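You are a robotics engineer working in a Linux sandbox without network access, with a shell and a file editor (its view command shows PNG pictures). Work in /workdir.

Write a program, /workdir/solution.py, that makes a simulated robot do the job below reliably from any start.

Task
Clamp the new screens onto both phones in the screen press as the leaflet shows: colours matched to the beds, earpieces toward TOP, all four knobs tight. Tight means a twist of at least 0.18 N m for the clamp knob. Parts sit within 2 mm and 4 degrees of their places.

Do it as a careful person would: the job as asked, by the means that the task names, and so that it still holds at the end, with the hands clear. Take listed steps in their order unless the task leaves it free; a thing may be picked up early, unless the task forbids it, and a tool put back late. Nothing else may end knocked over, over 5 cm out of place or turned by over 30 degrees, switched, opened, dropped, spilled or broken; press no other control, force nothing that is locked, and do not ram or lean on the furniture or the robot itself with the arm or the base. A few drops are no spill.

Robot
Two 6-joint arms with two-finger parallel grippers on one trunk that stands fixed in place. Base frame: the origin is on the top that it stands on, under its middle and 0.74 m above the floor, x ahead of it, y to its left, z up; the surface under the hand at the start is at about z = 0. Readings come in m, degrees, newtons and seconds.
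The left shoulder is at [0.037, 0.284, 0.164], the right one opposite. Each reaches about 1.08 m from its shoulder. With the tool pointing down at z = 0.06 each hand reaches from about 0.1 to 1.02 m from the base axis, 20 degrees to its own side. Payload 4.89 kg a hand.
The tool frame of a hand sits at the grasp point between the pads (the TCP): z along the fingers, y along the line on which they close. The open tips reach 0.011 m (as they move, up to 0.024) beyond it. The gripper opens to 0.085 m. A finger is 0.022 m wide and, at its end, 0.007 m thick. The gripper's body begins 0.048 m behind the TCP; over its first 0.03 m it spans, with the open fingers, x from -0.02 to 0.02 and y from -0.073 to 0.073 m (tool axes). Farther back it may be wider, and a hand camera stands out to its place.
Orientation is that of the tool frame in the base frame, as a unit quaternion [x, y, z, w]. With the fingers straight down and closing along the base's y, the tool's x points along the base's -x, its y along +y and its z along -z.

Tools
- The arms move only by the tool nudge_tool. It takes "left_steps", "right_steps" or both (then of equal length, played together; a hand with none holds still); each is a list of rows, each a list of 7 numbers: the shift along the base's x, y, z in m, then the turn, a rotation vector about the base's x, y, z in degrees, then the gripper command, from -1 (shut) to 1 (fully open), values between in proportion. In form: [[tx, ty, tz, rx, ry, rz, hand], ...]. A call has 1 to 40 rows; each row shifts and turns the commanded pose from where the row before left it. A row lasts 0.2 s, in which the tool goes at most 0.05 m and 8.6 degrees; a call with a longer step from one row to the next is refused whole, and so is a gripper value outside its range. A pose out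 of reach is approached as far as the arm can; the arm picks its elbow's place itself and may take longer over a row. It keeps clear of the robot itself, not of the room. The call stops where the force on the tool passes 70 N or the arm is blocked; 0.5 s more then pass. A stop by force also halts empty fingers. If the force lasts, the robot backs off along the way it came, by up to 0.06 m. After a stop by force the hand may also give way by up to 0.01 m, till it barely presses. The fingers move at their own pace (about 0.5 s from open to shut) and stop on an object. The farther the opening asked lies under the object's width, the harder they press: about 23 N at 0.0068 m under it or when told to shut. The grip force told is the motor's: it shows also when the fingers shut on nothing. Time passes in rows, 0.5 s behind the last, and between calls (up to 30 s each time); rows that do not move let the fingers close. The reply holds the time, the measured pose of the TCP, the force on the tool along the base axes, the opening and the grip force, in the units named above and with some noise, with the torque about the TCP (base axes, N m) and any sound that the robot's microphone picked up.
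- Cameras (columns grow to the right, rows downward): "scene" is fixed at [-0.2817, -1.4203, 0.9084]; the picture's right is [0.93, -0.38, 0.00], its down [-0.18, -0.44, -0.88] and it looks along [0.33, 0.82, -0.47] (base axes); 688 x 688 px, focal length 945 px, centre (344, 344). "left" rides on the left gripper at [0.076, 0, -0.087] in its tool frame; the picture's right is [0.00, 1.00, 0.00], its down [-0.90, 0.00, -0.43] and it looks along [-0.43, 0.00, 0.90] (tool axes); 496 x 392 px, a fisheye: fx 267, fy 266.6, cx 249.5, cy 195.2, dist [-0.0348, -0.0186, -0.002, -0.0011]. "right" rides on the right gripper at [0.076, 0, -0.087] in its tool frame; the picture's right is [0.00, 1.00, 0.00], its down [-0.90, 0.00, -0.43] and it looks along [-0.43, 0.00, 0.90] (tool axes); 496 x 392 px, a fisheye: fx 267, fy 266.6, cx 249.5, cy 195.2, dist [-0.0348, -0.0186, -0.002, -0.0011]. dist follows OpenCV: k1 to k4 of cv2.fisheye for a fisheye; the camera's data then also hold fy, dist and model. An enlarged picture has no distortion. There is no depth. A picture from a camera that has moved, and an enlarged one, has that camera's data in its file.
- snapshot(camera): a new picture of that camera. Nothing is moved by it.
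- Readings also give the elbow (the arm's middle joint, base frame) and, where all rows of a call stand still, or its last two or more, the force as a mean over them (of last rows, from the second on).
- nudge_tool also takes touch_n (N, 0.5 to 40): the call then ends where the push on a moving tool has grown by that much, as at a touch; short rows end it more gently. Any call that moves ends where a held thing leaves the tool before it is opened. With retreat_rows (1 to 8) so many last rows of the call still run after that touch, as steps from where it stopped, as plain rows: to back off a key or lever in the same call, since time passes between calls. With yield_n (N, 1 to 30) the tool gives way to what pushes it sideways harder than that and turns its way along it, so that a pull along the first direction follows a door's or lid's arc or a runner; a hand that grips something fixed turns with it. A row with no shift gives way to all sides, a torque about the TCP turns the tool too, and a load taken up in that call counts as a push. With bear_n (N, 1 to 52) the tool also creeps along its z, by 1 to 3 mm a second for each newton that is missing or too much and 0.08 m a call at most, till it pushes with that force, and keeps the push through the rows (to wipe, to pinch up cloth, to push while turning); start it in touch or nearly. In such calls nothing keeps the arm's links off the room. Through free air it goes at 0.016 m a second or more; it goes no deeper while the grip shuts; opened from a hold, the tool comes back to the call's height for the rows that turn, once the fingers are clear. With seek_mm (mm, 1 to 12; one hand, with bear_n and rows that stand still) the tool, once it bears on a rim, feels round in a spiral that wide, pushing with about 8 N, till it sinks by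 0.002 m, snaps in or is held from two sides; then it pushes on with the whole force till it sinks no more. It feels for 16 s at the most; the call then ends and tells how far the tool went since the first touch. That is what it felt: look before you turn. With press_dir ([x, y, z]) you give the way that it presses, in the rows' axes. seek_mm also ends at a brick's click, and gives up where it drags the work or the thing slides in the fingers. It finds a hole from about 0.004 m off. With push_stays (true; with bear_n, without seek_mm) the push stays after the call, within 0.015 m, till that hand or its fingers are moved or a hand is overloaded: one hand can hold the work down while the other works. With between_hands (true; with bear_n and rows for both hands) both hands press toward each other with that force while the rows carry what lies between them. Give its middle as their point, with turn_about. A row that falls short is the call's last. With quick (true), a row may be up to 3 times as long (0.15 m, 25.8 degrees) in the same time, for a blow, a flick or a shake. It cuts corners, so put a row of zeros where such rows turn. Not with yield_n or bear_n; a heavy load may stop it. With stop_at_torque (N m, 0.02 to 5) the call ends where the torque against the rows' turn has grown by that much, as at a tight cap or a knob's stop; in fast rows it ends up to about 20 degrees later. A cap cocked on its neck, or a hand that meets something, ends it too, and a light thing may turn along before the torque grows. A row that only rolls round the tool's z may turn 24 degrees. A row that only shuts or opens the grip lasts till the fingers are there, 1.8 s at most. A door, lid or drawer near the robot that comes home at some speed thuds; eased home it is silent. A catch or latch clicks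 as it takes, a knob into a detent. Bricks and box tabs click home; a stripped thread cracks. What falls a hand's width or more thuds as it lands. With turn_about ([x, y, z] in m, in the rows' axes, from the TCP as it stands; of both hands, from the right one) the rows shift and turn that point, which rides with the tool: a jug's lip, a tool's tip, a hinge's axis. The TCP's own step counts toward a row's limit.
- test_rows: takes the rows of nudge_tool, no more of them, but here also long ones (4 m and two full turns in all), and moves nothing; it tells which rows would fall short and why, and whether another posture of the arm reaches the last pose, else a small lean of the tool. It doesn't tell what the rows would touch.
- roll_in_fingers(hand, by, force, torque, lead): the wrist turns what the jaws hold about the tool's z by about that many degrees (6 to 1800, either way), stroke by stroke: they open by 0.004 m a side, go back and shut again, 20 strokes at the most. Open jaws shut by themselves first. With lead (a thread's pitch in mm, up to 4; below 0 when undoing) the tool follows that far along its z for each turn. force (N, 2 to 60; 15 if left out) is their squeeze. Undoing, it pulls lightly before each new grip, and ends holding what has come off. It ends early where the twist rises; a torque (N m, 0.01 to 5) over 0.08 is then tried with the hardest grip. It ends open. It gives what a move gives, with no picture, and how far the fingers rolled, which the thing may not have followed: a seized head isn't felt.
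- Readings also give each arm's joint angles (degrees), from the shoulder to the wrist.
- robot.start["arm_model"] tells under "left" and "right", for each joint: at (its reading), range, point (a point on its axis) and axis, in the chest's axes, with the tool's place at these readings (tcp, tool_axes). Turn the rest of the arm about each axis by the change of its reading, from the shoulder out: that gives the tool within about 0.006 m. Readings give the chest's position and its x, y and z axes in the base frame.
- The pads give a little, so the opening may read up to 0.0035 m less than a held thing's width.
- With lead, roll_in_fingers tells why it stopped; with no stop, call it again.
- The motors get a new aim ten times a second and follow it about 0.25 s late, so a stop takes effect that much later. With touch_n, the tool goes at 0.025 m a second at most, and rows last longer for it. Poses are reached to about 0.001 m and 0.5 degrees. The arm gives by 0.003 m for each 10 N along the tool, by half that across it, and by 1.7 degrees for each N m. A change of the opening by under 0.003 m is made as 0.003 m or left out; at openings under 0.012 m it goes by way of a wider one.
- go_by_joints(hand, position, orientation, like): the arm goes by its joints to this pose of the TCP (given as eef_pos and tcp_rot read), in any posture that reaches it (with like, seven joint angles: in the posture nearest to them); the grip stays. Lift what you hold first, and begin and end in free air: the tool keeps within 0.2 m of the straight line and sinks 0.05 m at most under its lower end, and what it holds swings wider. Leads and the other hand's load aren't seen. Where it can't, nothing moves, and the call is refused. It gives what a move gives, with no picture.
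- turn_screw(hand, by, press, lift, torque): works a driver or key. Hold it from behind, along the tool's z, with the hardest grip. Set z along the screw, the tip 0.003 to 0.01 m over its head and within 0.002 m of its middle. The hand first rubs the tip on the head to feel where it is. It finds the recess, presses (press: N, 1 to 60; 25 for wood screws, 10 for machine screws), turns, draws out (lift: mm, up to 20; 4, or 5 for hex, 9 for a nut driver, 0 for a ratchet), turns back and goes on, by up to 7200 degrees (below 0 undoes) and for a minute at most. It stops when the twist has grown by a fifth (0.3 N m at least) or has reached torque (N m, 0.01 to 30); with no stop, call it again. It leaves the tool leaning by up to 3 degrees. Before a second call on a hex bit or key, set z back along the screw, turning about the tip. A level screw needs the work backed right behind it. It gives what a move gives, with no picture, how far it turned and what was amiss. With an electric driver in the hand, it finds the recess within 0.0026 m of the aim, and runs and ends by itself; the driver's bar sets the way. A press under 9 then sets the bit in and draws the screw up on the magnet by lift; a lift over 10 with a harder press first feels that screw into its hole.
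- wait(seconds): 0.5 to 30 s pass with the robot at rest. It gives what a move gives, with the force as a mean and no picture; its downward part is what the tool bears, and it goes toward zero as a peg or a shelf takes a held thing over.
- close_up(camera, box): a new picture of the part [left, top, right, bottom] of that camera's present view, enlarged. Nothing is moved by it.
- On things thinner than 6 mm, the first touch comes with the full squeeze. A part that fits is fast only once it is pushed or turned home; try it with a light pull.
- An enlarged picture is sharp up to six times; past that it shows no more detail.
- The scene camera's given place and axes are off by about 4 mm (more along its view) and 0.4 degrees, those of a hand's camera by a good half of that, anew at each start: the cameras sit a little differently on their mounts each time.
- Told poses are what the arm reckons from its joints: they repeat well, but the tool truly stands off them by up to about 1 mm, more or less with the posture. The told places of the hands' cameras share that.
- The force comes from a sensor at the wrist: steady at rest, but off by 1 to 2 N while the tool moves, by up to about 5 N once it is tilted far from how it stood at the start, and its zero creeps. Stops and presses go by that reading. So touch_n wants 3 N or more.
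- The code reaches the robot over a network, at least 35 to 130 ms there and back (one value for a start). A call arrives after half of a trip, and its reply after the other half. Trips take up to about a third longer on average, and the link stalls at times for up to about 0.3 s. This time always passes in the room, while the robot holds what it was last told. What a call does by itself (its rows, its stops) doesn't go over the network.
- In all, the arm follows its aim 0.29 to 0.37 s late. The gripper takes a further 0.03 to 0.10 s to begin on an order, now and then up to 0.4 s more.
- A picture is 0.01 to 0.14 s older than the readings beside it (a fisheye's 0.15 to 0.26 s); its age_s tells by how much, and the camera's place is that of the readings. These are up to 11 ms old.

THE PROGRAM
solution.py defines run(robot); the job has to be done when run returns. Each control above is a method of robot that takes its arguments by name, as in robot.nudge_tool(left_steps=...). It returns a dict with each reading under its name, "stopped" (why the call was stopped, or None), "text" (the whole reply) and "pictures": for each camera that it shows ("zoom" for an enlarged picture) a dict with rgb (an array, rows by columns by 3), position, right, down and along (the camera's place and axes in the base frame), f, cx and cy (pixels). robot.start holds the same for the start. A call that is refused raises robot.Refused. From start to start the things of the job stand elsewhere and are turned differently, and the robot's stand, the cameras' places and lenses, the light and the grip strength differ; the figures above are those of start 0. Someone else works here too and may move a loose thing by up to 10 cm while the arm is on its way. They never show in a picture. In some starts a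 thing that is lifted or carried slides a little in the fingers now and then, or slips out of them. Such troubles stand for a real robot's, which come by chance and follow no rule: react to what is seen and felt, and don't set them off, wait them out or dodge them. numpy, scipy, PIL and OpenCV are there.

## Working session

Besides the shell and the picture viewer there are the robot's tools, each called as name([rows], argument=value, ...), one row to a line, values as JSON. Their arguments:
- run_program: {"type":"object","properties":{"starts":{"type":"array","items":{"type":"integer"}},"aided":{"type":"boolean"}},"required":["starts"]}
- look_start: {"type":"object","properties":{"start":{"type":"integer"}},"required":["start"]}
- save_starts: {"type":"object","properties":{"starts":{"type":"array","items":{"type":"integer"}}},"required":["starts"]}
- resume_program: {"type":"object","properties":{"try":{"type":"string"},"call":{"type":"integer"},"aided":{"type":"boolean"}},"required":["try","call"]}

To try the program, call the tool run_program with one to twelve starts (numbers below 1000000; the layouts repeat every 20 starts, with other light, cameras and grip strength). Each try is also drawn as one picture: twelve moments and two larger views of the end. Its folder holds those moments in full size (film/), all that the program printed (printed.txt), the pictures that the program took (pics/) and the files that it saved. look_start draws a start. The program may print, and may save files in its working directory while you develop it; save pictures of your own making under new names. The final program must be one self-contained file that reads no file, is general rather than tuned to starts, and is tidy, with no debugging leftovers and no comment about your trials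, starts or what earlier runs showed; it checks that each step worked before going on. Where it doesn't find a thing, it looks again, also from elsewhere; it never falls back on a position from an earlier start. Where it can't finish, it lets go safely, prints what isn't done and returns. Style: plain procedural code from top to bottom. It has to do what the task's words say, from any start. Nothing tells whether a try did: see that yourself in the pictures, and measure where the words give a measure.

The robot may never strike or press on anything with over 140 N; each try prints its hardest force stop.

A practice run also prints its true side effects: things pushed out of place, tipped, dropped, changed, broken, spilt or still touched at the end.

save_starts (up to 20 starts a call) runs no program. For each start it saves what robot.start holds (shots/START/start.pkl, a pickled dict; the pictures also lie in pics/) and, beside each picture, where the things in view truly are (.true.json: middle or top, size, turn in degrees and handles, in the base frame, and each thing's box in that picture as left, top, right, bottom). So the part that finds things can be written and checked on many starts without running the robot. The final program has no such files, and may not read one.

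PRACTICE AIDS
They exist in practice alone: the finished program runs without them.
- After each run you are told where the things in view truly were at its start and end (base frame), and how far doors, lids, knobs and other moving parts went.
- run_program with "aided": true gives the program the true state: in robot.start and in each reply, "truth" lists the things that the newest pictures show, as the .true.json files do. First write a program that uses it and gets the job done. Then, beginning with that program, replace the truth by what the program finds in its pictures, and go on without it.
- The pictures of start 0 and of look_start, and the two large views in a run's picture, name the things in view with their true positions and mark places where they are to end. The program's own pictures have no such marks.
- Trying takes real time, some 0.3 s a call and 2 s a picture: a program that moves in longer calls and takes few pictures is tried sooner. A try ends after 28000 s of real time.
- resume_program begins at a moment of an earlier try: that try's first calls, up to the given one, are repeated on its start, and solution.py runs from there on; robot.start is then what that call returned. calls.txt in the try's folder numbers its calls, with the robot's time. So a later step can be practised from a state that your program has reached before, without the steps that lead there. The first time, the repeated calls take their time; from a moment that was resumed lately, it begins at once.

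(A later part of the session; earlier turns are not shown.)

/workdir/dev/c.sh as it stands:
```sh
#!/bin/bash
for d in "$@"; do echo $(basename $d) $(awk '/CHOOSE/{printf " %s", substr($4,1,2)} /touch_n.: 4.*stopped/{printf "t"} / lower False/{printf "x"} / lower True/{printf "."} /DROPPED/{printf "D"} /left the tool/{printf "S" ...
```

```bash
cd /workdir; dev/c.sh runs/049_*; grep -n -B4 -A6 -i "force on the tool pass\|70 N\|overload" runs/049_start217/dbg.txt | cut -c1-420; cat runs/049_*/printed.txt
```

```text
049_start203 U bot.| bot.| sct.| scp scp sctttttxttt.| pat.| pat.| plt.| plt.| ba.| bat.| knt.| knt.| knt.| knt.|
049_start212 U bot.| bot.| scS sct.| sct.| pat.| paS pap pap pap pap pap paV pap pap pap pap pat. patt.| plt.| plt.| bat.| bat.| knt.| knt.| kn knt.| knt.|
049_start217 U bot.| bot.| sct.| sct.| pat.| pat.| plt.| plt.| bat.| bat.| knt.| knt.| knt.| knt.|
049_start220 U bot.| bot.| sct.| sct.| patt.| patt.| pltt.| plt.| bat.| ba.| knt.| knt.| knt.| knt.|
049_start221 U bot.| bot.| sct.| sct.| patttttxt.| pat.| plt.| plt.| baS bat.| bat.| knt.| knt.| knt.| knt.|
049_start224 U bot.| bot.| sct.| sct.| pat.| pat.| plt.| plSsx plt.| bap ba bat.| ba.| knt.| knt.| knt.| knt.|
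049_start229 U bot.| bot.| sct.| sct.| pat.| pat.| plt.| pl.| bat.| ba.| knt.| knt.| knt.| knp kn knt.|
049_start232 U bot.| bott.| sct.| sct.| pattt.| patt.| plt.| plt.| bat.| batxFt. bat.| knp kn knt.| knt.| knt.| knt.|
160-1757.6 #762     roll_in_fingers {'hand': 'left', 'by': 180, 'force': 60, 'torque': 0.27, 'lead': 1.0} [0.284, 0.1812, 0.0793] 0.0411 [-0.4, -0.5, 0.2] fingers rolled: 37.0 | strokes: 2 | stopped: the twist at the wrist rose to the torque asked for | 
161-1772.5 #772     nudge_tool {'touch_n': 5} [0.4514, 0.181, 0.0791] 0.0411 [-0.2, -1.0, 0.2] 
162-1789.0 #775     roll_in_fingers {'hand': 'left', 'by': 180, 'force': 60, 'torque': 0.27, 'lead': 1.0} [0.4515, 0.181, 0.0792] 0.0411 [0.0, -0.7, -0.1] fingers rolled: 9.0 | strokes: 2 | stopped: the twist at the wrist rose to the torque asked for | 
163-1804.4 #785     nudge_tool {'touch_n': 5} [0.2834, 0.0888, 0.0793] 0.0411 [0.0, -0.8, 0.0] 
164:1816.2 #788     roll_in_fingers {'hand': 'left', 'by': 180, 'force': 60, 'torque': 0.27, 'lead': 1.0} [0.2832, 0.0887, 0.0792] 0.0279 [0.7, -1.8, 0.2] stops so far: 1, the hardest at 70 N | stopped: the force on the tool passed its limit at 70 N (the readings are from after the stop); the commanded pose is now the measured one | fingers rolled: 26.0 | strokes: 1 | 
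165:1817.6 #789     nudge_tool {} [0.2832, 0.0888, 0.0791] 0.04 [0.1, -1.3, -0.2] stops so far: 1, the hardest at 70 N | 
166:1819.5 #790     nudge_tool {} [0.283, 0.0886, 0.1142] 0.04 [0.0, -0.9, -0.6] stops so far: 1, the hardest at 70 N | 
167:1822.8 #792     nudge_tool {} [0.4517, 0.0888, 0.1197] 0.04 [-0.1, -0.9, -0.4] stops so far: 1, the hardest at 70 N | 
168:1824.3 #793     nudge_tool {} [0.452, 0.089, 0.1016] 0.04 [0.2, -0.7, 0.4] stops so far: 1, the hardest at 70 N | 
169:1826.5 #794     nudge_tool {'touch_n': 5} [0.4521, 0.0889, 0.0787] 0.04 [0.3, -0.9, 0.0] stops so far: 1, the hardest at 70 N | 
170:1828.0 #795     nudge_tool {} [0.4519, 0.0891, 0.0787] 0.0273 [-1.1, 0.0, 0.1] stops so far: 1, the hardest at 70 N | 
171:1829.4 #796     nudge_tool {} [0.4519, 0.0891, 0.0787] 0.0273 [-0.4, -0.6, 0.6] stops so far: 1, the hardest at 70 N | 
172:1842.6 #797     roll_in_fingers {'hand': 'left', 'by': 180, 'force': 60, 'torque': 0.27, 'lead': 1.0} [0.4519, 0.0891, 0.0788] 0.0411 [0.8, -0.5, 0.8] stops so far: 1, the hardest at 70 N | fingers rolled: 9.0 | strokes: 2 | stopped: the twist at the wrist rose to the torque asked for | 
173:1843.9 #798     nudge_tool {} [0.4519, 0.0891, 0.0788] 0.0411 [0.9, -0.5, 0.6] stops so far: 1, the hardest at 70 N | 
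174:1845.7 #799     nudge_tool {} [0.4513, 0.0892, 0.1135] 0.0411 [0.0, -0.6, -0.4] stops so far: 1, the hardest at 70 N | 
175:1849.3 #801     nudge_tool {} [0.2844, 0.1805, 0.1198] 0.0411 [0.4, -0.7, 0.0] stops so far: 1, the hardest at 70 N | 
176:1850.7 #802     nudge_tool {} [0.2836, 0.1808, 0.1014] 0.0411 [-0.5, -0.6, 0.8] stops so far: 1, the hardest at 70 N | 
177:1852.0 #803     nudge_tool {} [0.2837, 0.1809, 0.1014] 0.0411 [-0.1, -1.1, -0.1] stops so far: 1, the hardest at 70 N | 
178:1853.2 #804     nudge_tool {} [0.2836, 0.1809, 0.1014] 0.0411 [-0.2, -1.1, 0.3] stops so far: 1, the hardest at 70 N | 
179:1855.5 #805     nudge_tool {'touch_n': 5} [0.2835, 0.181, 0.0801] 0.0411 [0.0, -1.2, 0.5] stops so far: 1, the hardest at 70 N | 
180:1857.0 #806     nudge_tool {} [0.2835, 0.181, 0.0801] 0.0279 [0.4, -1.1, 0.6] stops so far: 1, the hardest at 70 N | 
181:1858.4 #807     nudge_tool {} [0.2835, 0.181, 0.0802] 0.0279 [-2.8, 0.5, 3.8] stops so far: 1, the hardest at 70 N | 
182:1871.3 #808     roll_in_fingers {'hand': 'left', 'by': 180, 'force': 60, 'torque': 0.27, 'lead': 1.0} [0.2837, 0.1811, 0.0801] 0.0425 [0.0, -0.9, -0.1] stops so far: 1, the hardest at 70 N | fingers rolled: 0.0 | strokes: 2 | stopped: the twist at the wrist rose to the torque asked for | 
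183:1872.5 #809     nudge_tool {} [0.2837, 0.1811, 0.0801] 0.0392 [-0.1, -0.9, -0.3] stops so far: 1, the hardest at 70 N | 
184:1874.4 #810     nudge_tool {} [0.2835, 0.181, 0.1145] 0.0392 [-0.1, -0.8, -0.9] stops so far: 1, the hardest at 70 N | 
185:1877.5 #812     nudge_tool {} [0.4518, 0.1811, 0.1199] 0.0392 [-0.3, -0.5, -0.3] stops so far: 1, the hardest at 70 N | 
186:1879.0 #813     nudge_tool {} [0.4517, 0.1812, 0.1017] 0.0392 [0.1, -0.4, -0.1] stops so far: 1, the hardest at 70 N | 
187:1880.3 #814     nudge_tool {} [0.452, 0.1803, 0.1015] 0.0392 [-0.1, -0.1, 0.2] stops so far: 1, the hardest at 70 N | 
188:1881.5 #815     nudge_tool {} [0.4518, 0.1812, 0.1018] 0.0392 [0.1, -0.6, 0.2] stops so far: 1, the hardest at 70 N | 
189:1882.8 #816     nudge_tool {} [0.4518, 0.1811, 0.1018] 0.0392 [0.1, -0.5, 0.6] stops so far: 1, the hardest at 70 N | 
190:1885.0 #817     nudge_tool {'touch_n': 5} [0.4517, 0.1809, 0.0789] 0.0392 [0.1, -0.6, 0.1] stops so far: 1, the hardest at 70 N | 
191:1887.1 #818     nudge_tool {} [0.4518, 0.1809, 0.079] 0.0273 [0.2, -0.8, 0.1] stops so far: 1, the hardest at 70 N | 
192:1888.5 #819     nudge_tool {} [0.4518, 0.1809, 0.079] 0.0273 [-0.5, -1.1, 0.2] stops so far: 1, the hardest at 70 N | 
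193:1901.5 #820     roll_in_fingers {'hand': 'left', 'by': 180, 'force': 60, 'torque': 0.27, 'lead': 1.0} [0.4518, 0.1807, 0.079] 0.0411 [0.1, -0.7, 0.1] stops so far: 1, the hardest at 70 N | fingers rolled: 9.0 | strokes: 2 | stopped: the twist at the wrist rose to the torque asked for | 
194:1902.8 #821     nudge_tool {} [0.4518, 0.1807, 0.079] 0.0411 [0.1, -0.6, -0.1] stops so far: 1, the hardest at 70 N | 
195:1904.6 #822     nudge_tool {} [0.4518, 0.1808, 0.1138] 0.0411 [0.2, -0.7, -0.7] stops so far: 1, the hardest at 70 N | 
196:1908.3 #824     nudge_tool {} [0.2843, 0.089, 0.1198] 0.0411 [0.0, -0.7, 0.1] stops so far: 1, the hardest at 70 N | 
197:1909.8 #825     nudge_tool {} [0.2835, 0.0886, 0.1017] 0.0411 [0.0, -1.1, 0.7] stops so far: 1, the hardest at 70 N | 
198:1911.1 #826     nudge_tool {} [0.2835, 0.0888, 0.1017] 0.0411 [0.2, -0.8, 0.3] stops so far: 1, the hardest at 70 N | 
199:1912.3 #827     nudge_tool {} [0.2843, 0.0889, 0.1016] 0.0411 [-0.1, -0.7, 0.0] stops so far: 1, the hardest at 70 N | 
200:1913.6 #828     nudge_tool {} [0.2832, 0.0885, 0.1017] 0.0411 [-0.2, -0.7, 0.0] stops so far: 1, the hardest at 70 N | 
201:1914.8 #829     nudge_tool {} [0.2843, 0.0889, 0.1016] 0.0411 [-0.4, -0.7, -0.2] stops so far: 1, the hardest at 70 N | 
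202:1917.1 #830     nudge_tool {'touch_n': 5} [0.2842, 0.0891, 0.0789] 0.0411 [0.1, -0.7, 0.1] stops so far: 1, the hardest at 70 N | 
203:1919.1 #831     nudge_tool {} [0.284, 0.0893, 0.0787] 0.0279 [-0.3, -0.4, 0.2] stops so far: 1, the hardest at 70 N | 
204:1920.6 #832     nudge_tool {} [0.284, 0.0893, 0.0787] 0.0279 [-0.8, 0.3, 1.2] stops so far: 1, the hardest at 70 N | 
205:1932.8 #833     roll_in_fingers {'hand': 'left', 'by': 180, 'force': 60, 'torque': 0.27, 'lead': 1.0} [0.2839, 0.0892, 0.0786] 0.0425 [-0.2, -0.7, 0.0] stops so far: 1, the hardest at 70 N | fingers rolled: 0.0 | strokes: 2 | stopped: the twist at the wrist rose to the torque asked for | 
206:1934.1 #834     nudge_tool {} [0.2839, 0.0892, 0.0787] 0.0392 [-0.1, -0.5, 0.0] stops so far: 1, the hardest at 70 N | 
207:1936.0 #835     nudge_tool {} [0.2838, 0.0896, 0.1136] 0.0392 [-0.2, -0.6, -0.6] stops so far: 1, the hardest at 70 N | 
208:1939.3 #837     nudge_tool {} [0.4522, 0.0889, 0.119] 0.0392 [-0.1, -0.9, -0.3] stops so far: 1, the hardest at 70 N | 
209:1940.7 #838     nudge_tool {} [0.4516, 0.0887, 0.1018] 0.0392 [-0.6, -0.7, 0.3] stops so far: 1, the hardest at 70 N | 
210:1942.0 #839     nudge_tool {} [0.4516, 0.0886, 0.1018] 0.0392 [0.0, -0.7, 0.1] stops so far: 1, the hardest at 70 N | 
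211:1943.2 #840     nudge_tool {} [0.452, 0.089, 0.1018] 0.0392 [-0.5, -0.7, 0.2] stops so far: 1, the hardest at 70 N | 
212:1944.5 #841     nudge_tool {} [0.4514, 0.0887, 0.1017] 0.0392 [-0.1, -0.8, 0.1] stops so far: 1, the hardest at 70 N | 
213:1945.8 #842     nudge_tool {} [0.4523, 0.089, 0.1018] 0.0392 [-0.1, -0.6, 0.1] stops so far: 1, the hardest at 70 N | 
214:1948.0 #843     nudge_tool {'touch_n': 5} [0.452, 0.0894, 0.0793] 0.0392 [0.1, -0.4, 1.1] stops so far: 1, the hardest at 70 N | 
215:1949.7 #844     nudge_tool {} [0.452, 0.0894, 0.0793] 0.0275 [-0.5, -0.4, 0.6] stops so far: 1, the hardest at 70 N | 
216:1951.1 #845     nudge_tool {} [0.452, 0.0894, 0.0794] 0.0275 [-0.6, -0.2, 1.6] stops so far: 1, the hardest at 70 N | 
217:1963.8 #846     roll_in_fingers {'hand': 'left', 'by': 180, 'force': 60, 'torque': 0.27, 'lead': 1.0} [0.452, 0.0894, 0.0794] 0.0411 [-0.2, -0.7, -0.2] stops so far: 1, the hardest at 70 N | fingers rolled: 0.0 | strokes: 2 | stopped: the twist at the wrist rose to the torque asked for | 
218:1965.0 #847     nudge_tool {} [0.4519, 0.0894, 0.0794] 0.0411 [-0.2, -0.9, -0.4] stops so far: 1, the hardest at 70 N | 
219:1966.9 #848     nudge_tool {} [0.452, 0.0895, 0.1144] 0.0411 [-0.1, -0.6, -0.9] stops so far: 1, the hardest at 70 N | 
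220:1970.4 #850     nudge_tool {} [0.2838, 0.1804, 0.119] 0.0411 [0.3, -0.8, -0.3] stops so far: 1, the hardest at 70 N | 
221:1971.9 #851     nudge_tool {} [0.2836, 0.1809, 0.102] 0.0411 [-0.1, -0.8, 0.2] stops so far: 1, the hardest at 70 N | 
222:1973.1 #852     nudge_tool {} [0.2835, 0.1809, 0.102] 0.0411 [0.0, -0.6, -0.1] stops so far: 1, the hardest at 70 N | 
223:1975.4 #853     nudge_tool {'touch_n': 5} [0.2836, 0.1812, 0.0792] 0.0411 [0.0, -0.8, 0.4] stops so far: 1, the hardest at 70 N | 
224:1976.8 #854     nudge_tool {} [0.2838, 0.1811, 0.0793] 0.0279 [0.7, -0.9, 0.9] stops so far: 1, the hardest at 70 N | 
225:1978.3 #855     nudge_tool {} [0.2838, 0.1811, 0.0794] 0.0279 [2.1, -1.6, 0.3] stops so far: 1, the hardest at 70 N | 
226:1991.2 #856     roll_in_fingers {'hand': 'left', 'by': 180, 'force': 60, 'torque': 0.27, 'lead': 1.0} [0.2839, 0.1812, 0.0793] 0.0425 [0.0, -0.5, -0.2] stops so far: 1, the hardest at 70 N | fingers rolled: 0.0 | strokes: 2 | stopped: the twist at the wrist rose to the torque asked for | 
227:1992.4 #857     nudge_tool {} [0.2839, 0.1812, 0.0793] 0.0392 [0.1, -0.4, -0.1] stops so far: 1, the hardest at 70 N | 
228:1994.3 #858     nudge_tool {} [0.2837, 0.1812, 0.114] 0.0392 [-0.2, -0.8, -0.2] stops so far: 1, the hardest at 70 N | 
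229:1997.4 #860     nudge_tool {} [0.4518, 0.181, 0.1197] 0.0392 [-0.1, -0.4, -1.0] stops so far: 1, the hardest at 70 N | 
230:1998.9 #861     nudge_tool {} [0.4518, 0.1811, 0.1017] 0.0392 [0.3, -0.9, 0.0] stops so far: 1, the hardest at 70 N | 
231:2000.1 #862     nudge_tool {} [0.4518, 0.1811, 0.1016] 0.0392 [0.3, -0.5, 0.3] stops so far: 1, the hardest at 70 N | 
232:2001.4 #863     nudge_tool {} [0.4518, 0.1812, 0.1017] 0.0392 [0.2, -0.5, 0.2] stops so far: 1, the hardest at 70 N | 
233:2002.6 #864     nudge_tool {} [0.4517, 0.1804, 0.1017] 0.0392 [-0.3, -0.4, 0.2] stops so far: 1, the hardest at 70 N | 
234:2003.9 #865     nudge_tool {} [0.4513, 0.181, 0.1013] 0.0392 [-0.6, -0.8, -0.2] stops so far: 1, the hardest at 70 N | 
235:2006.1 #866     nudge_tool {'touch_n': 5} [0.4515, 0.1812, 0.0793] 0.0392 [0.0, -1.0, 0.5] stops so far: 1, the hardest at 70 N | 
236:2007.6 #867     nudge_tool {} [0.4518, 0.1811, 0.0795] 0.0279 [2.4, -1.6, 0.0] stops so far: 1, the hardest at 70 N | 
237:2009.0 #868     nudge_tool {} [0.4518, 0.1811, 0.0796] 0.0279 [-1.4, -0.3, 2.5] stops so far: 1, the hardest at 70 N | 
238:2021.7 #869     roll_in_fingers {'hand': 'left', 'by': 180, 'force': 60, 'torque': 0.27, 'lead': 1.0} [0.4519, 0.1811, 0.0796] 0.0425 [-0.8, -0.4, -0.1] stops so far: 1, the hardest at 70 N | fingers rolled: 0.0 | strokes: 2 | stopped: the twist at the wrist rose to the torque asked for | 
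239:2022.9 #870     nudge_tool {} [0.4519, 0.1811, 0.0796] 0.0396 [-0.7, -0.2, -0.1] stops so far: 1, the hardest at 70 N | 
240:2024.8 #871     nudge_tool {} [0.4516, 0.181, 0.1143] 0.0396 [0.1, -0.7, -0.5] stops so far: 1, the hardest at 70 N | 
241:2028.3 #873     nudge_tool {} [0.2841, 0.0893, 0.1194] 0.0396 [-0.1, -0.6, 0.3] stops so far: 1, the hardest at 70 N | 
242:2029.8 #874     nudge_tool {} [0.2835, 0.0887, 0.1019] 0.0396 [0.2, -0.2, 0.2] stops so far: 1, the hardest at 70 N | 
243:2031.0 #875     nudge_tool {} [0.2835, 0.0887, 0.102] 0.0396 [0.1, 0.0, 0.1] stops so far: 1, the hardest at 70 N | 
244:2032.3 #876     nudge_tool {} [0.2834, 0.0886, 0.1008] 0.0396 [0.2, -0.5, 0.5] stops so far: 1, the hardest at 70 N | 
245:2033.5 #877     nudge_tool {} [0.2843, 0.0889, 0.1017] 0.0396 [0.0, -0.5, 0.1] stops so far: 1, the hardest at 70 N | 
246:2034.8 #878     nudge_tool {} [0.2834, 0.0887, 0.1018] 0.0396 [0.3, -0.5, -0.1] stops so far: 1, the hardest at 70 N | 
247:2037.0 #879     nudge_tool {'touch_n': 5} [0.2834, 0.0886, 0.0798] 0.0396 [0.0, -0.7, 0.2] stops so far: 1, the hardest at 70 N | 
248:2038.5 #880     nudge_tool {} [0.2833, 0.0887, 0.0798] 0.0273 [-0.5, -0.8, 0.2] stops so far: 1, the hardest at 70 N | 
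249:2040.0 #881     nudge_tool {} [0.2833, 0.0887, 0.0798] 0.0273 [-0.9, 0.0, 1.5] stops so far: 1, the hardest at 70 N | 
250:2052.2 #882     roll_in_fingers {'hand': 'left', 'by': 180, 'force': 60, 'torque': 0.27, 'lead': 1.0} [0.2832, 0.0886, 0.0798] 0.0411 [0.4, -0.5, 0.8] stops so far: 1, the hardest at 70 N | fingers rolled: 0.0 | strokes: 2 | stopped: the twist at the wrist rose to the torque asked for | 
251:2053.4 #883     nudge_tool {} [0.2832, 0.0885, 0.0798] 0.0411 [0.4, -0.4, 0.7] stops so far: 1, the hardest at 70 N | 
252:2055.3 #884     nudge_tool {} [0.2829, 0.0888, 0.1146] 0.0411 [-0.2, -1.0, -0.5] stops so far: 1, the hardest at 70 N | 
253:2058.8 #886     nudge_tool {} [0.4525, 0.089, 0.1192] 0.0411 [-0.2, -0.7, -0.1] stops so far: 1, the hardest at 70 N | 
254:2060.3 #887     nudge_tool {} [0.4516, 0.0885, 0.102] 0.0411 [0.8, -0.7, 0.4] stops so far: 1, the hardest at 70 N | 
255:2061.5 #888     nudge_tool {} [0.4515, 0.0886, 0.102] 0.0411 [0.7, -0.9, 0.4] stops so far: 1, the hardest at 70 N | 
256:2062.8 #889     nudge_tool {} [0.4511, 0.0894, 0.1011] 0.0411 [0.2, -0.9, 0.6] stops so far: 1, the hardest at 70 N | 
257:2064.0 #890     nudge_tool {} [0.4525, 0.089, 0.102] 0.0411 [-0.6, -0.5, 0.0] stops so far: 1, the hardest at 70 N | 
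258:2065.3 #891     nudge_tool {} [0.4513, 0.0886, 0.1011] 0.0411 [-0.6, -0.7, 0.1] stops so far: 1, the hardest at 70 N | 
259:2067.5 #892     nudge_tool {'touch_n': 5} [0.4514, 0.0889, 0.079] 0.0411 [-0.5, -0.3, 0.4] stops so far: 1, the hardest at 70 N | 
260:2069.6 #893     nudge_tool {} [0.4517, 0.0885, 0.0792] 0.0275 [0.0, -0.8, 0.1] stops so far: 1, the hardest at 70 N | 
261:2071.0 #894     nudge_tool {} [0.4517, 0.0885, 0.0792] 0.0275 [-1.4, 0.1, 1.0] stops so far: 1, the hardest at 70 N | 
262:2083.5 #895     roll_in_fingers {'hand': 'left', 'by': 180, 'force': 60, 'torque': 0.27, 'lead': 1.0} [0.4516, 0.0886, 0.0792] 0.0411 [0.3, -0.7, 0.1] stops so far: 1, the hardest at 70 N | fingers rolled: 0.0 | strokes: 2 | stopped: the twist at the wrist rose to the torque asked for | 
263:2084.7 #896     nudge_tool {} [0.4517, 0.0886, 0.0792] 0.0411 [0.2, -0.8, 0.1] stops so far: 1, the hardest at 70 N | 
264:2086.6 #897     nudge_tool {} [0.4511, 0.0888, 0.1141] 0.0411 [0.4, -0.4, -0.3] stops so far: 1, the hardest at 70 N | 
265:2089.7 #899     nudge_tool {} [0.2842, 0.0889, 0.1199] 0.0411 [0.1, -0.7, 0.2] stops so far: 1, the hardest at 70 N | 
266:2091.4 #900     nudge_tool {} [0.2839, 0.0886, 0.1018] 0.0411 [-0.3, -1.1, 0.2] stops so far: 1, the hardest at 70 N | 
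267:2092.6 #901     nudge_tool {} [0.2838, 0.0887, 0.1018] 0.0411 [-0.2, -0.7, 0.4] stops so far: 1, the hardest at 70 N | 
268:2094.9 #902     nudge_tool {'touch_n': 5} [0.2837, 0.0895, 0.0795] 0.0411 [-0.1, -0.4, 0.8] stops so far: 1, the hardest at 70 N | 
269:2096.5 #903     nudge_tool {} [0.2838, 0.0893, 0.0795] 0.0273 [-0.2, -0.6, 0.6] stops so far: 1, the hardest at 70 N | 
270:2097.8 #904     nudge_tool {} [0.2839, 0.0893, 0.0795] 0.0273 [-1.7, 0.4, 3.1] stops so far: 1, the hardest at 70 N | 
271:2110.3 #905     roll_in_fingers {'hand': 'left', 'by': 180, 'force': 60, 'torque': 0.27, 'lead': 1.0} [0.2838, 0.0892, 0.0796] 0.0411 [0.4, -0.5, 0.0] stops so far: 1, the hardest at 70 N | fingers rolled: 0.0 | strokes: 2 | stopped: the twist at the wrist rose to the torque asked for | 
272:2111.6 #906     nudge_tool {} [0.2838, 0.0892, 0.0796] 0.0411 [0.2, -0.4, 0.2] stops so far: 1, the hardest at 70 N | 
273:2113.4 #907     nudge_tool {} [0.2838, 0.0891, 0.1147] 0.0411 [-0.3, -0.4, -0.4] stops so far: 1, the hardest at 70 N | 
274:2117.8 #909     nudge_tool {} [0.3863, 0.0283, 0.3471] 0.0411 [0.2, -0.3, 0.0] stops so far: 1, the hardest at 70 N | 
275-2117.8 #909 END tests 187 cpu 65
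Both screens are clamped and all four knobs are tight.
Both screens are clamped and all four knobs are tight.
Both screens are clamped and all four knobs are tight.
Both screens are clamped and all four knobs are tight.
Both screens are clamped and all four knobs are tight.
Both screens are clamped and all four knobs are tight.
Both screens are clamped and all four knobs are tight.
Both screens are clamped and all four knobs are tight.
```

```bash
cd /workdir; awk '/CHOOSE pad/{c++} c>=2' runs/049_start212/dbg.txt | awk '/CHOOSE plate/{exit} {print}' | cut -c1-230 | head -90
```

```text
 535.0 #348 CHOOSE pad None [282.3 -122.6 16.0 4.0 0.0 0.0] ('left', '[0.0 0.0 14.0 -0.0 0.0 0.0]', '[217.9 -11.1 31.0 0.0 0.0 0.0]') cpu 38
 542.0 #354  sight v66 ('[282.2 -126.4 14.9 6.0 -0.3 0.1]', 'rel', '[-0.3 -3.8 -1.1 2.0 -0.3 0.1]') ((232, 1.0), (232, 1.0))
 554.5 #363     nudge_tool {'touch_n': 5} [0.2823, -0.1268, 0.0293] 0.0688 [-0.3, -0.4, -0.2] 
 559.5 #366  pick True 0.0572
 561.9 #368     nudge_tool {} [0.2262, -0.0257, 0.0906] 0.0 [-0.6, -0.4, -1.0] stopped in row 9 (left hand): the held thing left the tool; the commanded pose is now the measured one | 
 561.9 #368  travel failed left [218.0 -11.5 95.5 0.6 0.4 0.0] at [226.2 -25.7 90.6 1.0 0.2 0.2]
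 561.9 #368  PUT FAILED False [226.1 -25.3 76.1 0.5 -0.1 0.2]
 584.2 #381 NEAR v70 4 pad [226.1 -25.3 76.1 0.5 -0.1 0.2] -> [238.8 -70.8 21.6 11.3 -0.1 32.0] 14 ((456, 0.99), (456, 0.99))
 602.6 #384 CHOOSE pad None [238.8 -70.8 21.6 11.3 -0.1 32.0] ('left', '[-0.0 -0.0 14.0 -0.0 0.0 0.0]', '[217.9 -11.1 31.0 0.0 0.0 0.0]') cpu 56
 610.3 #390  sight v72 ('[238.9 -71.5 24.1 11.3 0.2 34.7]', 'rel', '[-0.0 0.7 2.5 -0.1 0.3 2.7]') ((228, 0.99), (228, 0.99))
 622.3 #399     nudge_tool {'touch_n': 5} [0.2425, -0.0863, 0.047] 0.0692 [0.3, 0.4, -1.0] stopped in row 5 (left hand): touch | 
 624.2 #400  pick False 0.0692
 624.2 #402 CHOOSE pad None [238.9 -71.5 24.1 11.3 0.2 34.7] ('left', '[24.0 -0.0 14.0 0.0 0.0 0.0]', '[217.9 -11.1 31.0 0.0 0.0 0.0]') cpu 57
 629.6 #408  sight v74 ('[238.8 -71.3 23.8 11.1 -0.2 34.9]', 'rel', '[-0.1 -0.1 -0.4 0.0 -0.4 0.2]') ((230, 1.0), (230, 1.0))
 641.4 #417     nudge_tool {'touch_n': 5} [0.2658, -0.0814, 0.0458] 0.0692 [0.1, 0.2, -0.3] stopped in row 5 (left hand): touch | 
 643.3 #418  pick False 0.0692
 643.3 #420 CHOOSE pad None [238.8 -71.3 23.8 11.1 -0.2 34.9] ('left', '[-24.0 0.0 14.0 0.0 0.0 -0.0]', '[217.9 -11.1 31.0 0.0 0.0 0.0]') cpu 58
 648.5 #426  sight v76 ('[238.8 -71.1 23.8 11.3 -0.1 35.0]', 'rel', '[0.0 0.2 -0.1 0.0 0.2 0.1]') ((226, 0.99), (226, 0.99))
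 660.4 #435     nudge_tool {'touch_n': 5} [0.2188, -0.0919, 0.0475] 0.0692 [0.4, -0.3, -0.8] stopped in row 5 (left hand): touch | 
 662.3 #436  pick False 0.0692
 662.3 #438 CHOOSE pad None [238.8 -71.1 23.8 11.3 -0.1 35.0] ('left', '[42.0 -0.0 14.0 -0.0 0.0 0.0]', '[275.0 -325.0 4.0 11.3 0.0 0.0]') cpu 63
 670.8 #444  sight v78 ('[239.1 -71.3 24.0 11.4 0.1 35.2]', 'rel', '[0.2 -0.1 0.3 -0.0 0.2 0.2]') ((232, 1.0), (232, 1.0))
 682.6 #453     nudge_tool {'touch_n': 5} [0.2833, -0.0776, 0.0462] 0.0692 [-0.3, -0.2, -0.7] stopped in row 5 (left hand): touch | 
 684.5 #454  pick False 0.0692
 684.5 #456 CHOOSE pad None [239.1 -71.3 24.0 11.4 0.1 35.2] ('left', '[-42.0 0.0 14.0 -0.0 0.0 -0.0]', '[275.0 -325.0 4.0 11.4 0.0 0.0]') cpu 68
 693.5 #462  sight v80 ('[239.0 -70.9 23.7 11.3 -0.1 35.3]', 'rel', '[-0.1 0.3 -0.5 0.1 -0.2 0.1]') ((228, 0.99), (228, 0.99))
 700.9 #467     nudge_tool {'touch_n': 5} [0.2, -0.0905, 0.0405] 0.0692 [-0.3, 0.2, 0.5] stopped in row 7 (left hand): touch | 
 702.8 #468  pick False 0.0692
 702.8 #468 CHOOSE pad None [239.0 -70.9 23.7 11.3 -0.1 35.3] None cpu 73
 719.3 #473     nudge_tool {'touch_n': 5} [0.2319, -0.0348, 0.0607] 0.0 [-0.5, 0.4, -0.5] 
 723.5 #474     nudge_tool {'touch_n': 12} [0.2379, -0.0634, 0.0619] 0.0 [0.3, -0.6, -1.0] stopped in row 18 (left hand): touch | 
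 725.2 #475  SHOVE [237.9 -63.0 120.9 11.7 0.2 0.0]
 747.6 #488 NEAR v84 4 pad [239.0 -70.9 23.7 11.3 -0.1 35.3] -> [243.5 -89.0 12.1 10.6 -1.4 6.7] 7 ((410, 0.94), (420, 0.95))
 759.9 #491 CHOOSE pad None [243.5 -89.0 12.1 10.6 -1.4 6.7] ('left', '[-0.0 -0.0 14.0 -0.0 0.0 0.0]', '[217.9 -11.1 31.0 0.0 0.0 0.0]') cpu 85
 766.5 #497  sight v86 ('[243.6 -88.9 12.5 10.6 -1.3 7.2]', 'rel', '[0.2 0.2 0.4 0.0 0.1 0.5]') ((222, 0.98), (222, 0.98))
 773.0 #502     nudge_tool {'touch_n': 5} [0.2438, -0.0916, 0.0325] 0.0692 [-0.7, 0.5, 1.8] stopped in row 7 (left hand): touch | 
 774.9 #503  pick False 0.0692
 774.9 #505 CHOOSE pad None [243.6 -88.9 12.5 10.6 -1.3 7.2] ('left', '[-15.0 0.0 16.2 -0.0 15.0 -0.0]', '[217.9 -11.1 31.0 0.0 0.0 0.0]') cpu 86
 781.3 #511  sight v88 ('[243.6 -89.0 12.6 10.5 -1.2 7.4]', 'rel', '[-0.1 -0.1 0.2 -0.1 0.0 0.2]') ((222, 0.98), (222, 0.98))
 793.3 #520     nudge_tool {'touch_n': 5} [0.2303, -0.0939, 0.0347] 0.0692 [-0.6, 0.2, 0.5] stopped in row 7 (left hand): touch | 
 795.2 #521  pick False 0.0692
 795.2 #522    test: left hand would fall short: row 15, 16 (row 15: the arm would meet the robot's body; short by 0.007 m and 2.0 degrees; another posture of the arm reaches the last pose)
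 809.8 #527    test: right hand would fall short: row 19, 20 (row 19: the arm would meet the robot's body; short by 0.009 m and 4.0 degrees; another posture of the arm reaches the last pose)
 819.3 #533 CHOOSE pad None [243.6 -89.0 12.6 10.5 -1.2 7.4] ('left', '[6.2 0.0 16.1 0.0 -45.0 -0.0]', '[217.9 -11.1 31.0 0.0 0.0 0.0]') cpu 88
 819.3 #534    test: left hand would fall short: row 20 (row 20: the arm would meet the robot's body; short by 0.01 m and 2.0 degrees; no clear posture reaches the last pose from here; it doe
 819.3 #535    test: left hand would fall short: row 20 (row 20: the arm would meet the robot's body; short by 0.034 m and 0.0 degrees; no clear posture reaches the last pose from here; it do
 819.3 #536    test: left hand would fall short: row 21 (row 21: the arm would meet the robot's body; short by 0.035 m and 0.0 degrees; no clear posture reaches the last pose from here; it do
 819.3 #537    test: left hand would fall short: row 22 (row 22: the arm would meet the robot's body; short by 0.035 m and 0.0 degrees; no clear posture reaches the last pose from here; it do
 819.3 #538    test: left hand would fall short: row 22 (row 22: the arm would meet the robot's body; short by 0.035 m and 0.0 degrees; no clear posture reaches the last pose from here; it do
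 819.3 #539    test: left hand would fall short: row 22 (row 22: the arm would meet the robot's body; short by 0.035 m and 0.0 degrees; no clear posture reaches the last pose from here; it do
 819.3 #540    test: left hand would fall short: row 22 (row 22: the arm would meet the robot's body; short by 0.033 m and 0.0 degrees; no clear posture reaches the last pose from here; it do
 819.3 #541    test: left hand would fall short: row 23 (row 23: the arm would meet the robot's body; short by 0.033 m and 0.0 degrees; no clear posture reaches the last pose from here; it do
 819.3 #542    test: left hand would fall short: row 24 (row 24: the arm would meet the robot's body; short by 0.033 m and 0.0 degrees; no clear posture reaches the last pose from here; it do
 819.3 #543    test: left hand would fall short: row 24 (row 24: the arm would meet the robot's body; short by 0.033 m and 0.0 degrees; no clear posture reaches the last pose from here; it do
 819.3 #544    test: left hand would fall short: row 24 (row 24: the arm would meet the robot's body; short by 0.033 m and 0.0 degrees; no clear posture reaches the last pose from here; it do
 819.3 #545    test: left hand would fall short: row 25 (row 25: the arm would meet the robot's body; short by 0.034 m and 0.0 degrees; no clear posture reaches the last pose from here; it do
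 819.3 #546    test: left hand would fall short: row 26 (row 26: the arm would meet the robot's body; short by 0.036 m and 0.0 degrees; no clear posture reaches the last pose from here; it do
 819.3 #547    test: left hand would fall short: row 27 (row 27: the arm would meet the robot's body; short by 0.036 m and 0.0 degrees; no clear posture reaches the last pose from here; it do
 819.3 #548    test: left hand would fall short: row 15, 16, 17, 18, 19, 20, 21, 22 (row 15: the arm would meet the other arm; short by 0.021 m and 3.0 degrees; no clear posture reaches the l
 819.3 #549    test: left hand would fall short: row 27 (row 27: the arm would meet the robot's body; short by 0.036 m and 0.0 degrees; no clear posture reaches the last pose from here; it do
 819.3 #550    test: left hand would fall short: row 18, 19, 20, 21, 22, 23 (row 18: the arm would meet the other arm; short by 0.01 m and 2.0 degrees; no clear posture reaches the last pose 
 819.3 #551    test: left hand would fall short: row 31 (row 31: the arm would meet the robot's body; short by 0.034 m and 0.0 degrees; no clear posture reaches the last pose from here; it do
 819.3 #552    test: left hand would fall short: row 32 (row 32: the arm would meet the robot's body; short by 0.036 m and 0.0 degrees; no clear posture reaches the last pose from here; it do
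 819.3 #553    test: left hand would fall short: row 17, 18, 19, 20, 21, 22, 23, 24, 25 (row 17: the arm would meet the other arm; short by 0.02 m and 3.0 degrees; no clear posture reaches th
 819.3 #554    test: left hand would fall short: row 32 (row 32: the arm would meet the robot's body; short by 0.036 m and 0.0 degrees; no clear posture reaches the last pose from here; it do
 819.3 #554  travel failed left [186.1 -69.3 131.4 3.0 -45.7 10.6] at [385.7 28.7 346.7 -35.2 -0.0 0.3]
 834.2 #561  sight v90 ('[243.4 -89.0 12.6 10.3 -1.2 6.9]', 'rel', '[-0.1 0.0 -0.0 -0.2 0.0 -0.5]') ((224, 0.98), (224, 0.98))
 846.2 #570     nudge_tool {'touch_n': 5} [0.2439, -0.092, 0.0348] 0.0692 [0.1, -1.6, -0.4] stopped in row 6 (left hand): touch | 
 848.1 #571  pick False 0.0692
 848.1 #573 CHOOSE pad None [243.4 -89.0 12.6 10.3 -1.2 6.9] ('left', '[42.0 0.0 14.0 -0.0 0.0 -0.0]', '[275.0 -325.0 4.0 10.3 0.0 0.0]') cpu 95
 862.4 #579  sight v92 ('[243.4 -89.1 12.6 10.2 -1.3 7.3]', 'rel', '[-0.1 -0.1 0.0 -0.1 -0.1 0.4]') ((218, 0.97), (220, 0.97))
 873.4 #587     nudge_tool {'touch_n': 5} [0.2848, -0.0844, 0.0325] 0.0692 [0.0, 0.0, 0.3] stopped in row 7 (left hand): touch | 
 875.2 #588  pick False 0.0692
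 875.2 #590 CHOOSE pad None [243.4 -89.1 12.6 10.2 -1.3 7.3] ('left', '[-42.0 -0.0 14.0 -0.0 0.0 0.0]', '[275.0 -325.0 4.0 10.2 0.0 0.0]') cpu 99
 883.7 #596  sight v94 ('[243.5 -89.2 12.5 10.2 -1.2 7.3]', 'rel', '[0.1 -0.2 -0.1 -0.1 0.1 -0.1]') ((222, 0.98), (224, 0.98))
 892.3 #602     nudge_tool {'touch_n': 5} [0.2022, -0.098, 0.0259] 0.0692 [-0.5, 0.1, -0.4] 
 897.4 #605  pick True 0.0572
 901.7 #608  grip v95 [0.4 0.1 -0.3 0.2 -0.6 0.0] ((87, 0.96), (87, 0.96))
 907.4 #610     nudge_tool {'touch_n': 4} [0.2335, -0.3329, 0.0208] 0.0572 [-0.3, 0.0, 0.2] stopped in row 17 (left hand): touch | 
 907.4 #610  lower True [-0.1 -0.4 -0.3] 0.24
 915.9 #618  sight v97 ('[274.8 -325.6 3.8 10.2 0.0 -0.1]', 'rel', '[-0.3 -0.6 -0.2 -0.0 0.0 -0.1]') ((232, 1.0), (232, 1.0))
 915.9 #620 CHOOSE pad None [274.8 -325.6 3.8 10.2 0.0 -0.1] ('left', '[-0.0 -0.0 16.0 0.0 0.0 -0.0]', '[217.9 -11.1 31.0 0.0 0.0 0.0]') cpu 102
 922.0 #626  sight v99 ('[274.8 -325.5 4.1 10.2 0.3 0.5]', 'rel', '[0.0 0.1 0.3 -0.0 0.3 0.6]') ((232, 1.0), (232, 1.0))
 929.2 #631     nudge_tool {'touch_n': 5} [0.2754, -0.3257, 0.0199] 0.0688 [-0.2, -0.2, 0.2] 
 934.2 #634  pick True 0.0568
 939.5 #637  grip v100 [0.0 -0.1 -0.2 0.1 -0.4 -0.5] ((92, 0.9), (92, 0.9))
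 944.8 #639     nudge_tool {'touch_n': 4} [0.219, -0.0113, 0.0531] 0.0568 [-0.8, 0.0, -1.0] stopped in row 14 (left hand): touch | 
 949.4 #642     nudge_tool {'touch_n': 4} [0.2188, -0.011, 0.0466] 0.0568 [-0.8, -0.1, 1.0] stopped in row 7 (left hand): touch | 
 949.4 #642  lower True [ 0.3  0.3 -0.8] 0.19
 957.9 #650  sight v102 ('[218.5 -10.8 30.2 0.1 0.0 -0.3]', 'rel', '[0.5 0.3 -0.8 0.0 0.0 -0.3]') ((232, 1.0), (232, 1.0))
```

```bash
cd /workdir; awk '/CHOOSE screen black/{c++} c>=1' runs/049_start203/dbg.txt | awk '/CHOOSE pad/{exit} {print}' | cut -c1-230 | head -50; echo; awk '/CHOOSE bar/{c++} c>=2' runs/049_start232/dbg.txt | head -40 | cut -c1-230
```

```text
 423.6 #343 CHOOSE screen black [84.3 -263.6 16.0 -8.0 0.0 0.0] ('left', '[43.7 0.0 17.9 -0.0 30.0 0.0]', '[500.0 -300.0 3.0 172.0 0.0 0.0]') cpu 50
 464.8 #349  sight v50 ('[80.6 -258.5 13.7 -10.5 -0.1 0.2]', 'rel', '[-4.4 4.5 -2.3 -2.5 -0.1 0.2]') ((322, 1.0), (322, 1.0))
 467.5 #352    test: left hand would fall short: row 10 (row 10: the arm would meet the robot's body; short by 0.004 m and 0.0 degrees; no clear posture reaches the last pose from here; it do
 467.5 #352  pick False 0.069
 467.5 #353    test: left hand would fall short: row 29, 30 (row 29: the arm would meet the robot's body; short by 0.004 m and 0.0 degrees; no clear posture reaches the last pose from here; i
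 467.5 #355 CHOOSE screen black [80.6 -258.5 13.7 -10.5 -0.1 0.2] ('left', '[0.0 -0.0 15.0 180.0 0.0 0.0]', '[268.0 -61.4 27.1 0.0 0.0 0.0]') cpu 51
 467.5 #355  travel failed left [42.6 -297.7 138.5 169.5 0.1 -0.2] at [159.1 -273.0 94.6 -10.6 30.0 0.0]
 477.6 #361  sight v52 ('[80.3 -258.9 13.8 -10.4 -0.3 -0.2]', 'rel', '[-0.2 -0.4 0.2 0.1 -0.2 -0.4]') ((276, 0.93), (276, 0.93))
 480.4 #364    test: left hand would fall short: row 10 (row 10: the arm would meet the robot's body; short by 0.004 m and 0.0 degrees; no clear posture reaches the last pose from here; it do
 480.4 #364  pick False 0.069
 480.4 #365    test: left hand would fall short: row 19 (row 19: the arm would meet the robot's body; short by 0.008 m and 0.0 degrees; no clear posture reaches the last pose from here; it do
 480.4 #366    test: left hand would fall short: row 34, 35, 36, 37 (row 34: the arm would meet the robot's body; short by 0.005 m and 0.0 degrees; no clear posture reaches the last pose from
 480.4 #367    test: left hand would fall short: row 17, 18, 19 (row 17: the arm would meet the robot's body; short by 0.004 m and 0.0 degrees; no clear posture reaches the last pose from her
 480.4 #368    test: left hand would fall short: row 18, 19 (row 18: the arm would meet the robot's body; short by 0.009 m and 0.0 degrees; no clear posture reaches the last pose from here; i
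 480.4 #369    test: left hand would fall short: row 11, 12, 13, 14 (row 11: the arm would meet the robot's body; short by 0.004 m and 0.0 degrees; no clear posture reaches the last pose from
 480.4 #370    test: left hand would fall short: row 16, 17, 18, 19 (row 16: the arm would meet the robot's body; short by 0.005 m and 0.0 degrees; no clear posture reaches the last pose from
 480.4 #371    test: left hand would fall short: row 10, 11, 12, 13 (row 10: the arm would meet the robot's body; short by 0.005 m and 0.0 degrees; no clear posture reaches the last pose from
 480.4 #372    test: left hand would fall short: row 10, 11, 12, 13, 14, 15, 16, 17, 18, 19 (row 10: the arm would meet the other arm; short by 0.003 m and 3.0 degrees; no clear posture reach
 480.4 #373    test: left hand would fall short: row 16, 17, 18, 19 (row 16: the arm would meet the robot's body; short by 0.005 m and 0.0 degrees; no clear posture reaches the last pose from
 480.4 #374    test: left hand would fall short: row 17, 18, 19 (row 17: the arm would meet the robot's body; short by 0.005 m and 0.0 degrees; no clear posture reaches the last pose from her
 480.4 #375    test: left hand would fall short: row 17, 18, 19 (row 17: the arm would meet the robot's body; short by 0.007 m and 0.0 degrees; no clear posture reaches the last pose from her
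 480.4 #376    test: left hand would fall short: row 17, 18, 19, 20 (row 17: the arm would meet the robot's body; short by 0.007 m and 0.0 degrees; no clear posture reaches the last pose from
 480.4 #377    test: left hand would fall short: row 35, 36, 37 (row 35: the arm would meet the robot's body; short by 0.004 m and 0.0 degrees; no clear posture reaches the last pose from her
 480.4 #378    test: left hand would fall short: row 23, 24, 25, 26, 27, 30, 31, 32, 33, 34, 35, 36, 37 (row 23: the arm would meet the other arm; short by 0.001 m and 4.0 degrees; no clear p
 480.4 #379    test: left hand would fall short: row 11, 12, 13 (row 11: the arm would meet the robot's body; short by 0.005 m and 0.0 degrees; no clear posture reaches the last pose from her
 480.4 #380    test: left hand would fall short: row 14 (row 14: the arm would meet the robot's body; short by 0.004 m and 0.0 degrees; no clear posture reaches the last pose from here; it do
 480.4 #382 CHOOSE screen black [80.3 -258.9 13.8 -10.4 -0.3 -0.2] ('left', '[15.0 -0.0 17.2 180.0 15.0 0.0]', '[268.0 -61.4 27.1 0.0 0.0 0.0]') cpu 53
 480.4 #382  travel failed left [29.9 -295.0 129.4 169.6 15.3 0.2] at [79.8 -257.9 101.2 169.7 0.1 0.1]
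 489.0 #388  sight v54 ('[80.2 -258.9 13.9 -10.4 -0.5 -0.4]', 'rel', '[-0.1 -0.1 0.0 0.0 -0.2 -0.2]') ((322, 1.0), (322, 1.0))
 502.0 #397     nudge_tool {'touch_n': 5} [0.0941, -0.2614, 0.0311] 0.069 [1.1, -0.4, 0.7] 
 507.2 #400  pick True 0.0569
 512.4 #403  grip v55 [-9.2 0.1 -0.0 -0.3 0.2 0.1] ((51, 0.69), (73, 0.77))
 515.2 #406  grip v56 [-0.4 -0.1 -0.1 0.1 0.8 0.3] ((62, 0.73), (63, 0.73))
 526.7 #412     nudge_tool {'touch_n': 4} [0.292, -0.0612, 0.0554] 0.0569 [0.8, -0.6, 1.1] stopped in row 12 (left hand): touch | 
 530.8 #415     nudge_tool {'touch_n': 4} [0.2921, -0.0613, 0.0548] 0.0569 [1.2, -0.1, -0.1] stopped in row 4 (left hand): touch | 
 534.7 #418     nudge_tool {'touch_n': 4} [0.2923, -0.0615, 0.0548] 0.0569 [1.3, -0.2, 0.8] stopped in row 4 (left hand): touch | 
 538.8 #421     nudge_tool {'touch_n': 4} [0.2927, -0.0616, 0.0547] 0.0569 [1.2, 0.1, 1.1] stopped in row 4 (left hand): touch | 
 542.8 #424     nudge_tool {'touch_n': 4} [0.2923, -0.061, 0.054] 0.0569 [1.1, -0.2, 0.6] stopped in row 4 (left hand): touch | 
 542.8 #424  lower False [0.7 0.1 9. ] 0.44
 547.1 #428  grip v57 [9.4 0.0 -0.1 0.1 -2.7 -0.4] ((121, 0.93), (121, 0.93))
 549.4 #431  grip v58 [0.1 0.1 -0.0 -0.1 -0.3 -0.4] ((99, 0.85), (99, 0.85))
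 555.8 #434     nudge_tool {'touch_n': 4} [0.2839, -0.0619, 0.053] 0.0569 [0.1, -0.4, 0.6] stopped in row 12 (left hand): touch | 
 559.8 #437     nudge_tool {'touch_n': 4} [0.2832, -0.0619, 0.0521] 0.0569 [0.6, 1.4, -0.8] stopped in row 4 (left hand): touch | 
 564.5 #440     nudge_tool {'touch_n': 4} [0.2832, -0.0614, 0.0449] 0.0569 [1.3, -0.2, -0.1] stopped in row 7 (left hand): touch | 
 564.5 #440  lower True [-0.6  0.2  0.5] 0.2
 573.3 #448  sight v60 ('[268.4 -61.6 25.9 0.1 0.4 0.1]', 'rel', '[0.4 -0.2 -1.2 0.0 0.4 0.1]') ((274, 0.92), (276, 0.93))
 573.3 #448 DONE

 790.9 #504 CHOOSE bar None [220.6 -466.7 10.0 8.0 0.0 0.0] ('left', '[0.0 0.0 16.1 180.0 0.0 0.0]', '[217.8 -11.3 47.3 0.0 0.0 0.0]') cpu 39
 790.9 #504  travel failed left [197.1 -515.5 136.1 -172.0 0.0 0.0] at [386.1 28.4 347.0 -35.2 0.1 -0.0]
 802.2 #510  sight v80 ('[218.9 -469.7 9.4 9.1 -0.1 -0.0]', 'rel', '[-2.0 -2.8 -0.6 1.1 -0.1 -0.0]') ((292, 0.97), (292, 0.97))
 815.3 #519     nudge_tool {'touch_n': 5} [0.2189, -0.4699, 0.025] 0.0279 [-0.2, 1.3, -0.5] 
 820.7 #522  pick True 0.0159
 827.8 #525  grip v81 [-1.8 -0.2 -1.1 2.6 -13.0 0.1] ((-28, 0.41), (122, 0.9))
 832.1 #528  grip v82 UNSEEN ((-24, 0.42), (-10, 0.45))
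 841.7 #534     nudge_tool {'touch_n': 4} [0.2238, -0.0116, 0.0845] 0.0171 [1.5, 0.7, -3.0] stopped in row 6 (left hand): touch | 
 841.7 #534  lower False [ 0.5 -0.3 21.4] 1.49
 843.6 #535  PUT FAILED True [217.9 -11.3 88.0 1.5 0.0 -0.2]
 851.0 #538  grip v83 [-0.6 -0.1 -2.3 -3.0 -4.9 -0.7] ((-50, 0.34), (150, 0.99))
 855.0 #541  grip v84 [-0.1 -0.0 -0.1 0.1 0.1 0.2] ((150, 0.99), (150, 0.99))
 866.3 #547     nudge_tool {'touch_n': 4} [0.2577, -0.3003, 0.028] 0.0165 [0.1, 0.4, -0.1] stopped in row 17 (left hand): touch | 
 866.3 #547  lower True [ 0.1 -0.9  0.3] 0.28
 889.4 #562 NEAR v88 4 bar [250.0 -300.0 10.0 1.5 0.0 0.0] -> [250.3 -300.9 8.8 1.6 -0.1 0.0] 7 ((572, 0.96), (576, 0.97))
 899.3 #565 CHOOSE bar None [250.3 -300.9 8.8 1.6 -0.1 0.0] ('left', '[0.0 0.0 16.1 0.0 0.0 0.0]', '[217.8 -11.3 47.3 0.0 0.0 0.0]') cpu 54
 905.8 #571  sight v90 ('[250.4 -300.6 10.0 1.6 0.2 0.0]', 'rel', '[0.1 0.3 1.1 -0.0 0.4 -0.0]') ((292, 0.97), (292, 0.97))
 919.2 #580     nudge_tool {'touch_n': 5} [0.2507, -0.3014, 0.0263] 0.0276 [0.4, 0.7, 0.0] 
 924.4 #583  pick True 0.0159
 929.6 #586  grip v91 [-0.0 -0.6 -0.5 0.2 -0.4 -0.0] ((150, 0.99), (150, 0.99))
 941.5 #592     nudge_tool {'touch_n': 4} [0.218, -0.011, 0.0628] 0.0159 [0.1, 0.7, 0.2] stopped in row 18 (left hand): touch | 
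 941.5 #592  lower True [-0.1  0.5 -1.4] 0.34
 950.4 #600  sight v93 ('[218.1 -11.0 47.5 0.3 0.1 -0.0]', 'rel', '[0.3 0.3 0.2 0.3 0.1 -0.0]') ((234, 0.88), (244, 0.9))
 950.4 #600 DONE
 953.6 #603 CHOOSE knob None [1.5 -248.5 14.0 0.0 0.0 0.0] ('left', '[2.1 0.0 10.6 0.0 15.0 0.0]', '[133.8 80.7 72.8 0.0 0.0 0.0]') cpu 58
 961.5 #609  sight v95 ('[-0.9 -250.8 19.3 0.0 0.0 0.0]', 'rel', '[-2.4 -2.3 5.3 0.0 0.0 0.0]') ((110, 0.94), (110, 0.94))
 975.0 #614     nudge_tool {'touch_n': 5} [0.0019, -0.2506, 0.0307] 0.0399 [0.2, 0.5, -1.4] 
 981.6 #618  pick False 0.0399
 999.1 #624    test: right hand would fall short: row 19, 20 (row 19: the arm would meet the robot's body; short by 0.01 m and 0.0 degrees; no clear posture reaches the last pose from here; i
 999.1 #626 CHOOSE knob None [-0.9 -250.8 19.3 0.0 0.0 0.0] ('right', '[-1.1 1.8 10.6 120.0 15.0 0.0]', '[134.2 81.2 72.9 -0.1 0.0 0.0]') cpu 65
1011.1 #632  sight v97 None ((-71, 0.22), (-71, 0.22))
1028.3 #639  travel failed right [1.5 -259.1 241.9 106.6 -10.0 -0.0] at [-8.8 -253.5 241.3 16.4 -10.0 -0.0]
1035.3 #642  travel failed right [6.7 -254.9 241.9 151.6 -10.0 0.0] at [7.4 -247.7 241.0 -163.4 -10.2 -0.1]
1041.1 #645 NEAR v101 4 knob [-0.9 -250.8 19.3 0.0 0.0 0.0] -> [1.4 -171.8 17.6 0.0 0.0 0.0] 25 ((215, 0.88), (228, 0.9))
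1051.6 #648 CHOOSE knob None [1.4 -171.8 17.6 0.0 0.0 0.0] ('right', '[0.0 0.0 8.6 60.0 0.0 0.0]', '[134.2 81.2 72.9 -0.1 0.0 0.0]') cpu 77
1059.7 #654  sight v103 ('[0.6 -172.5 19.7 0.0 0.0 0.0]', 'rel', '[-0.8 -0.7 2.1 0.0 0.0 0.0]') ((97, 0.87), (101, 0.89))
1073.0 #659     nudge_tool {'touch_n': 5} [0.0007, -0.173, 0.0281] 0.0405 [-1.2, 0.1, 0.4] 
1079.0 #662  pick True 0.0273
1083.9 #665  grip v104 [0.6 0.5 -0.5 -0.0 -0.2 0.1] ((66, 0.97), (66, 0.97))
1094.9 #671     nudge_tool {'touch_n': 4} [0.1339, 0.0806, 0.0813] 0.0273 [-1.4, 0.6, 1.3] stopped in row 17 (right hand): touch | 
```

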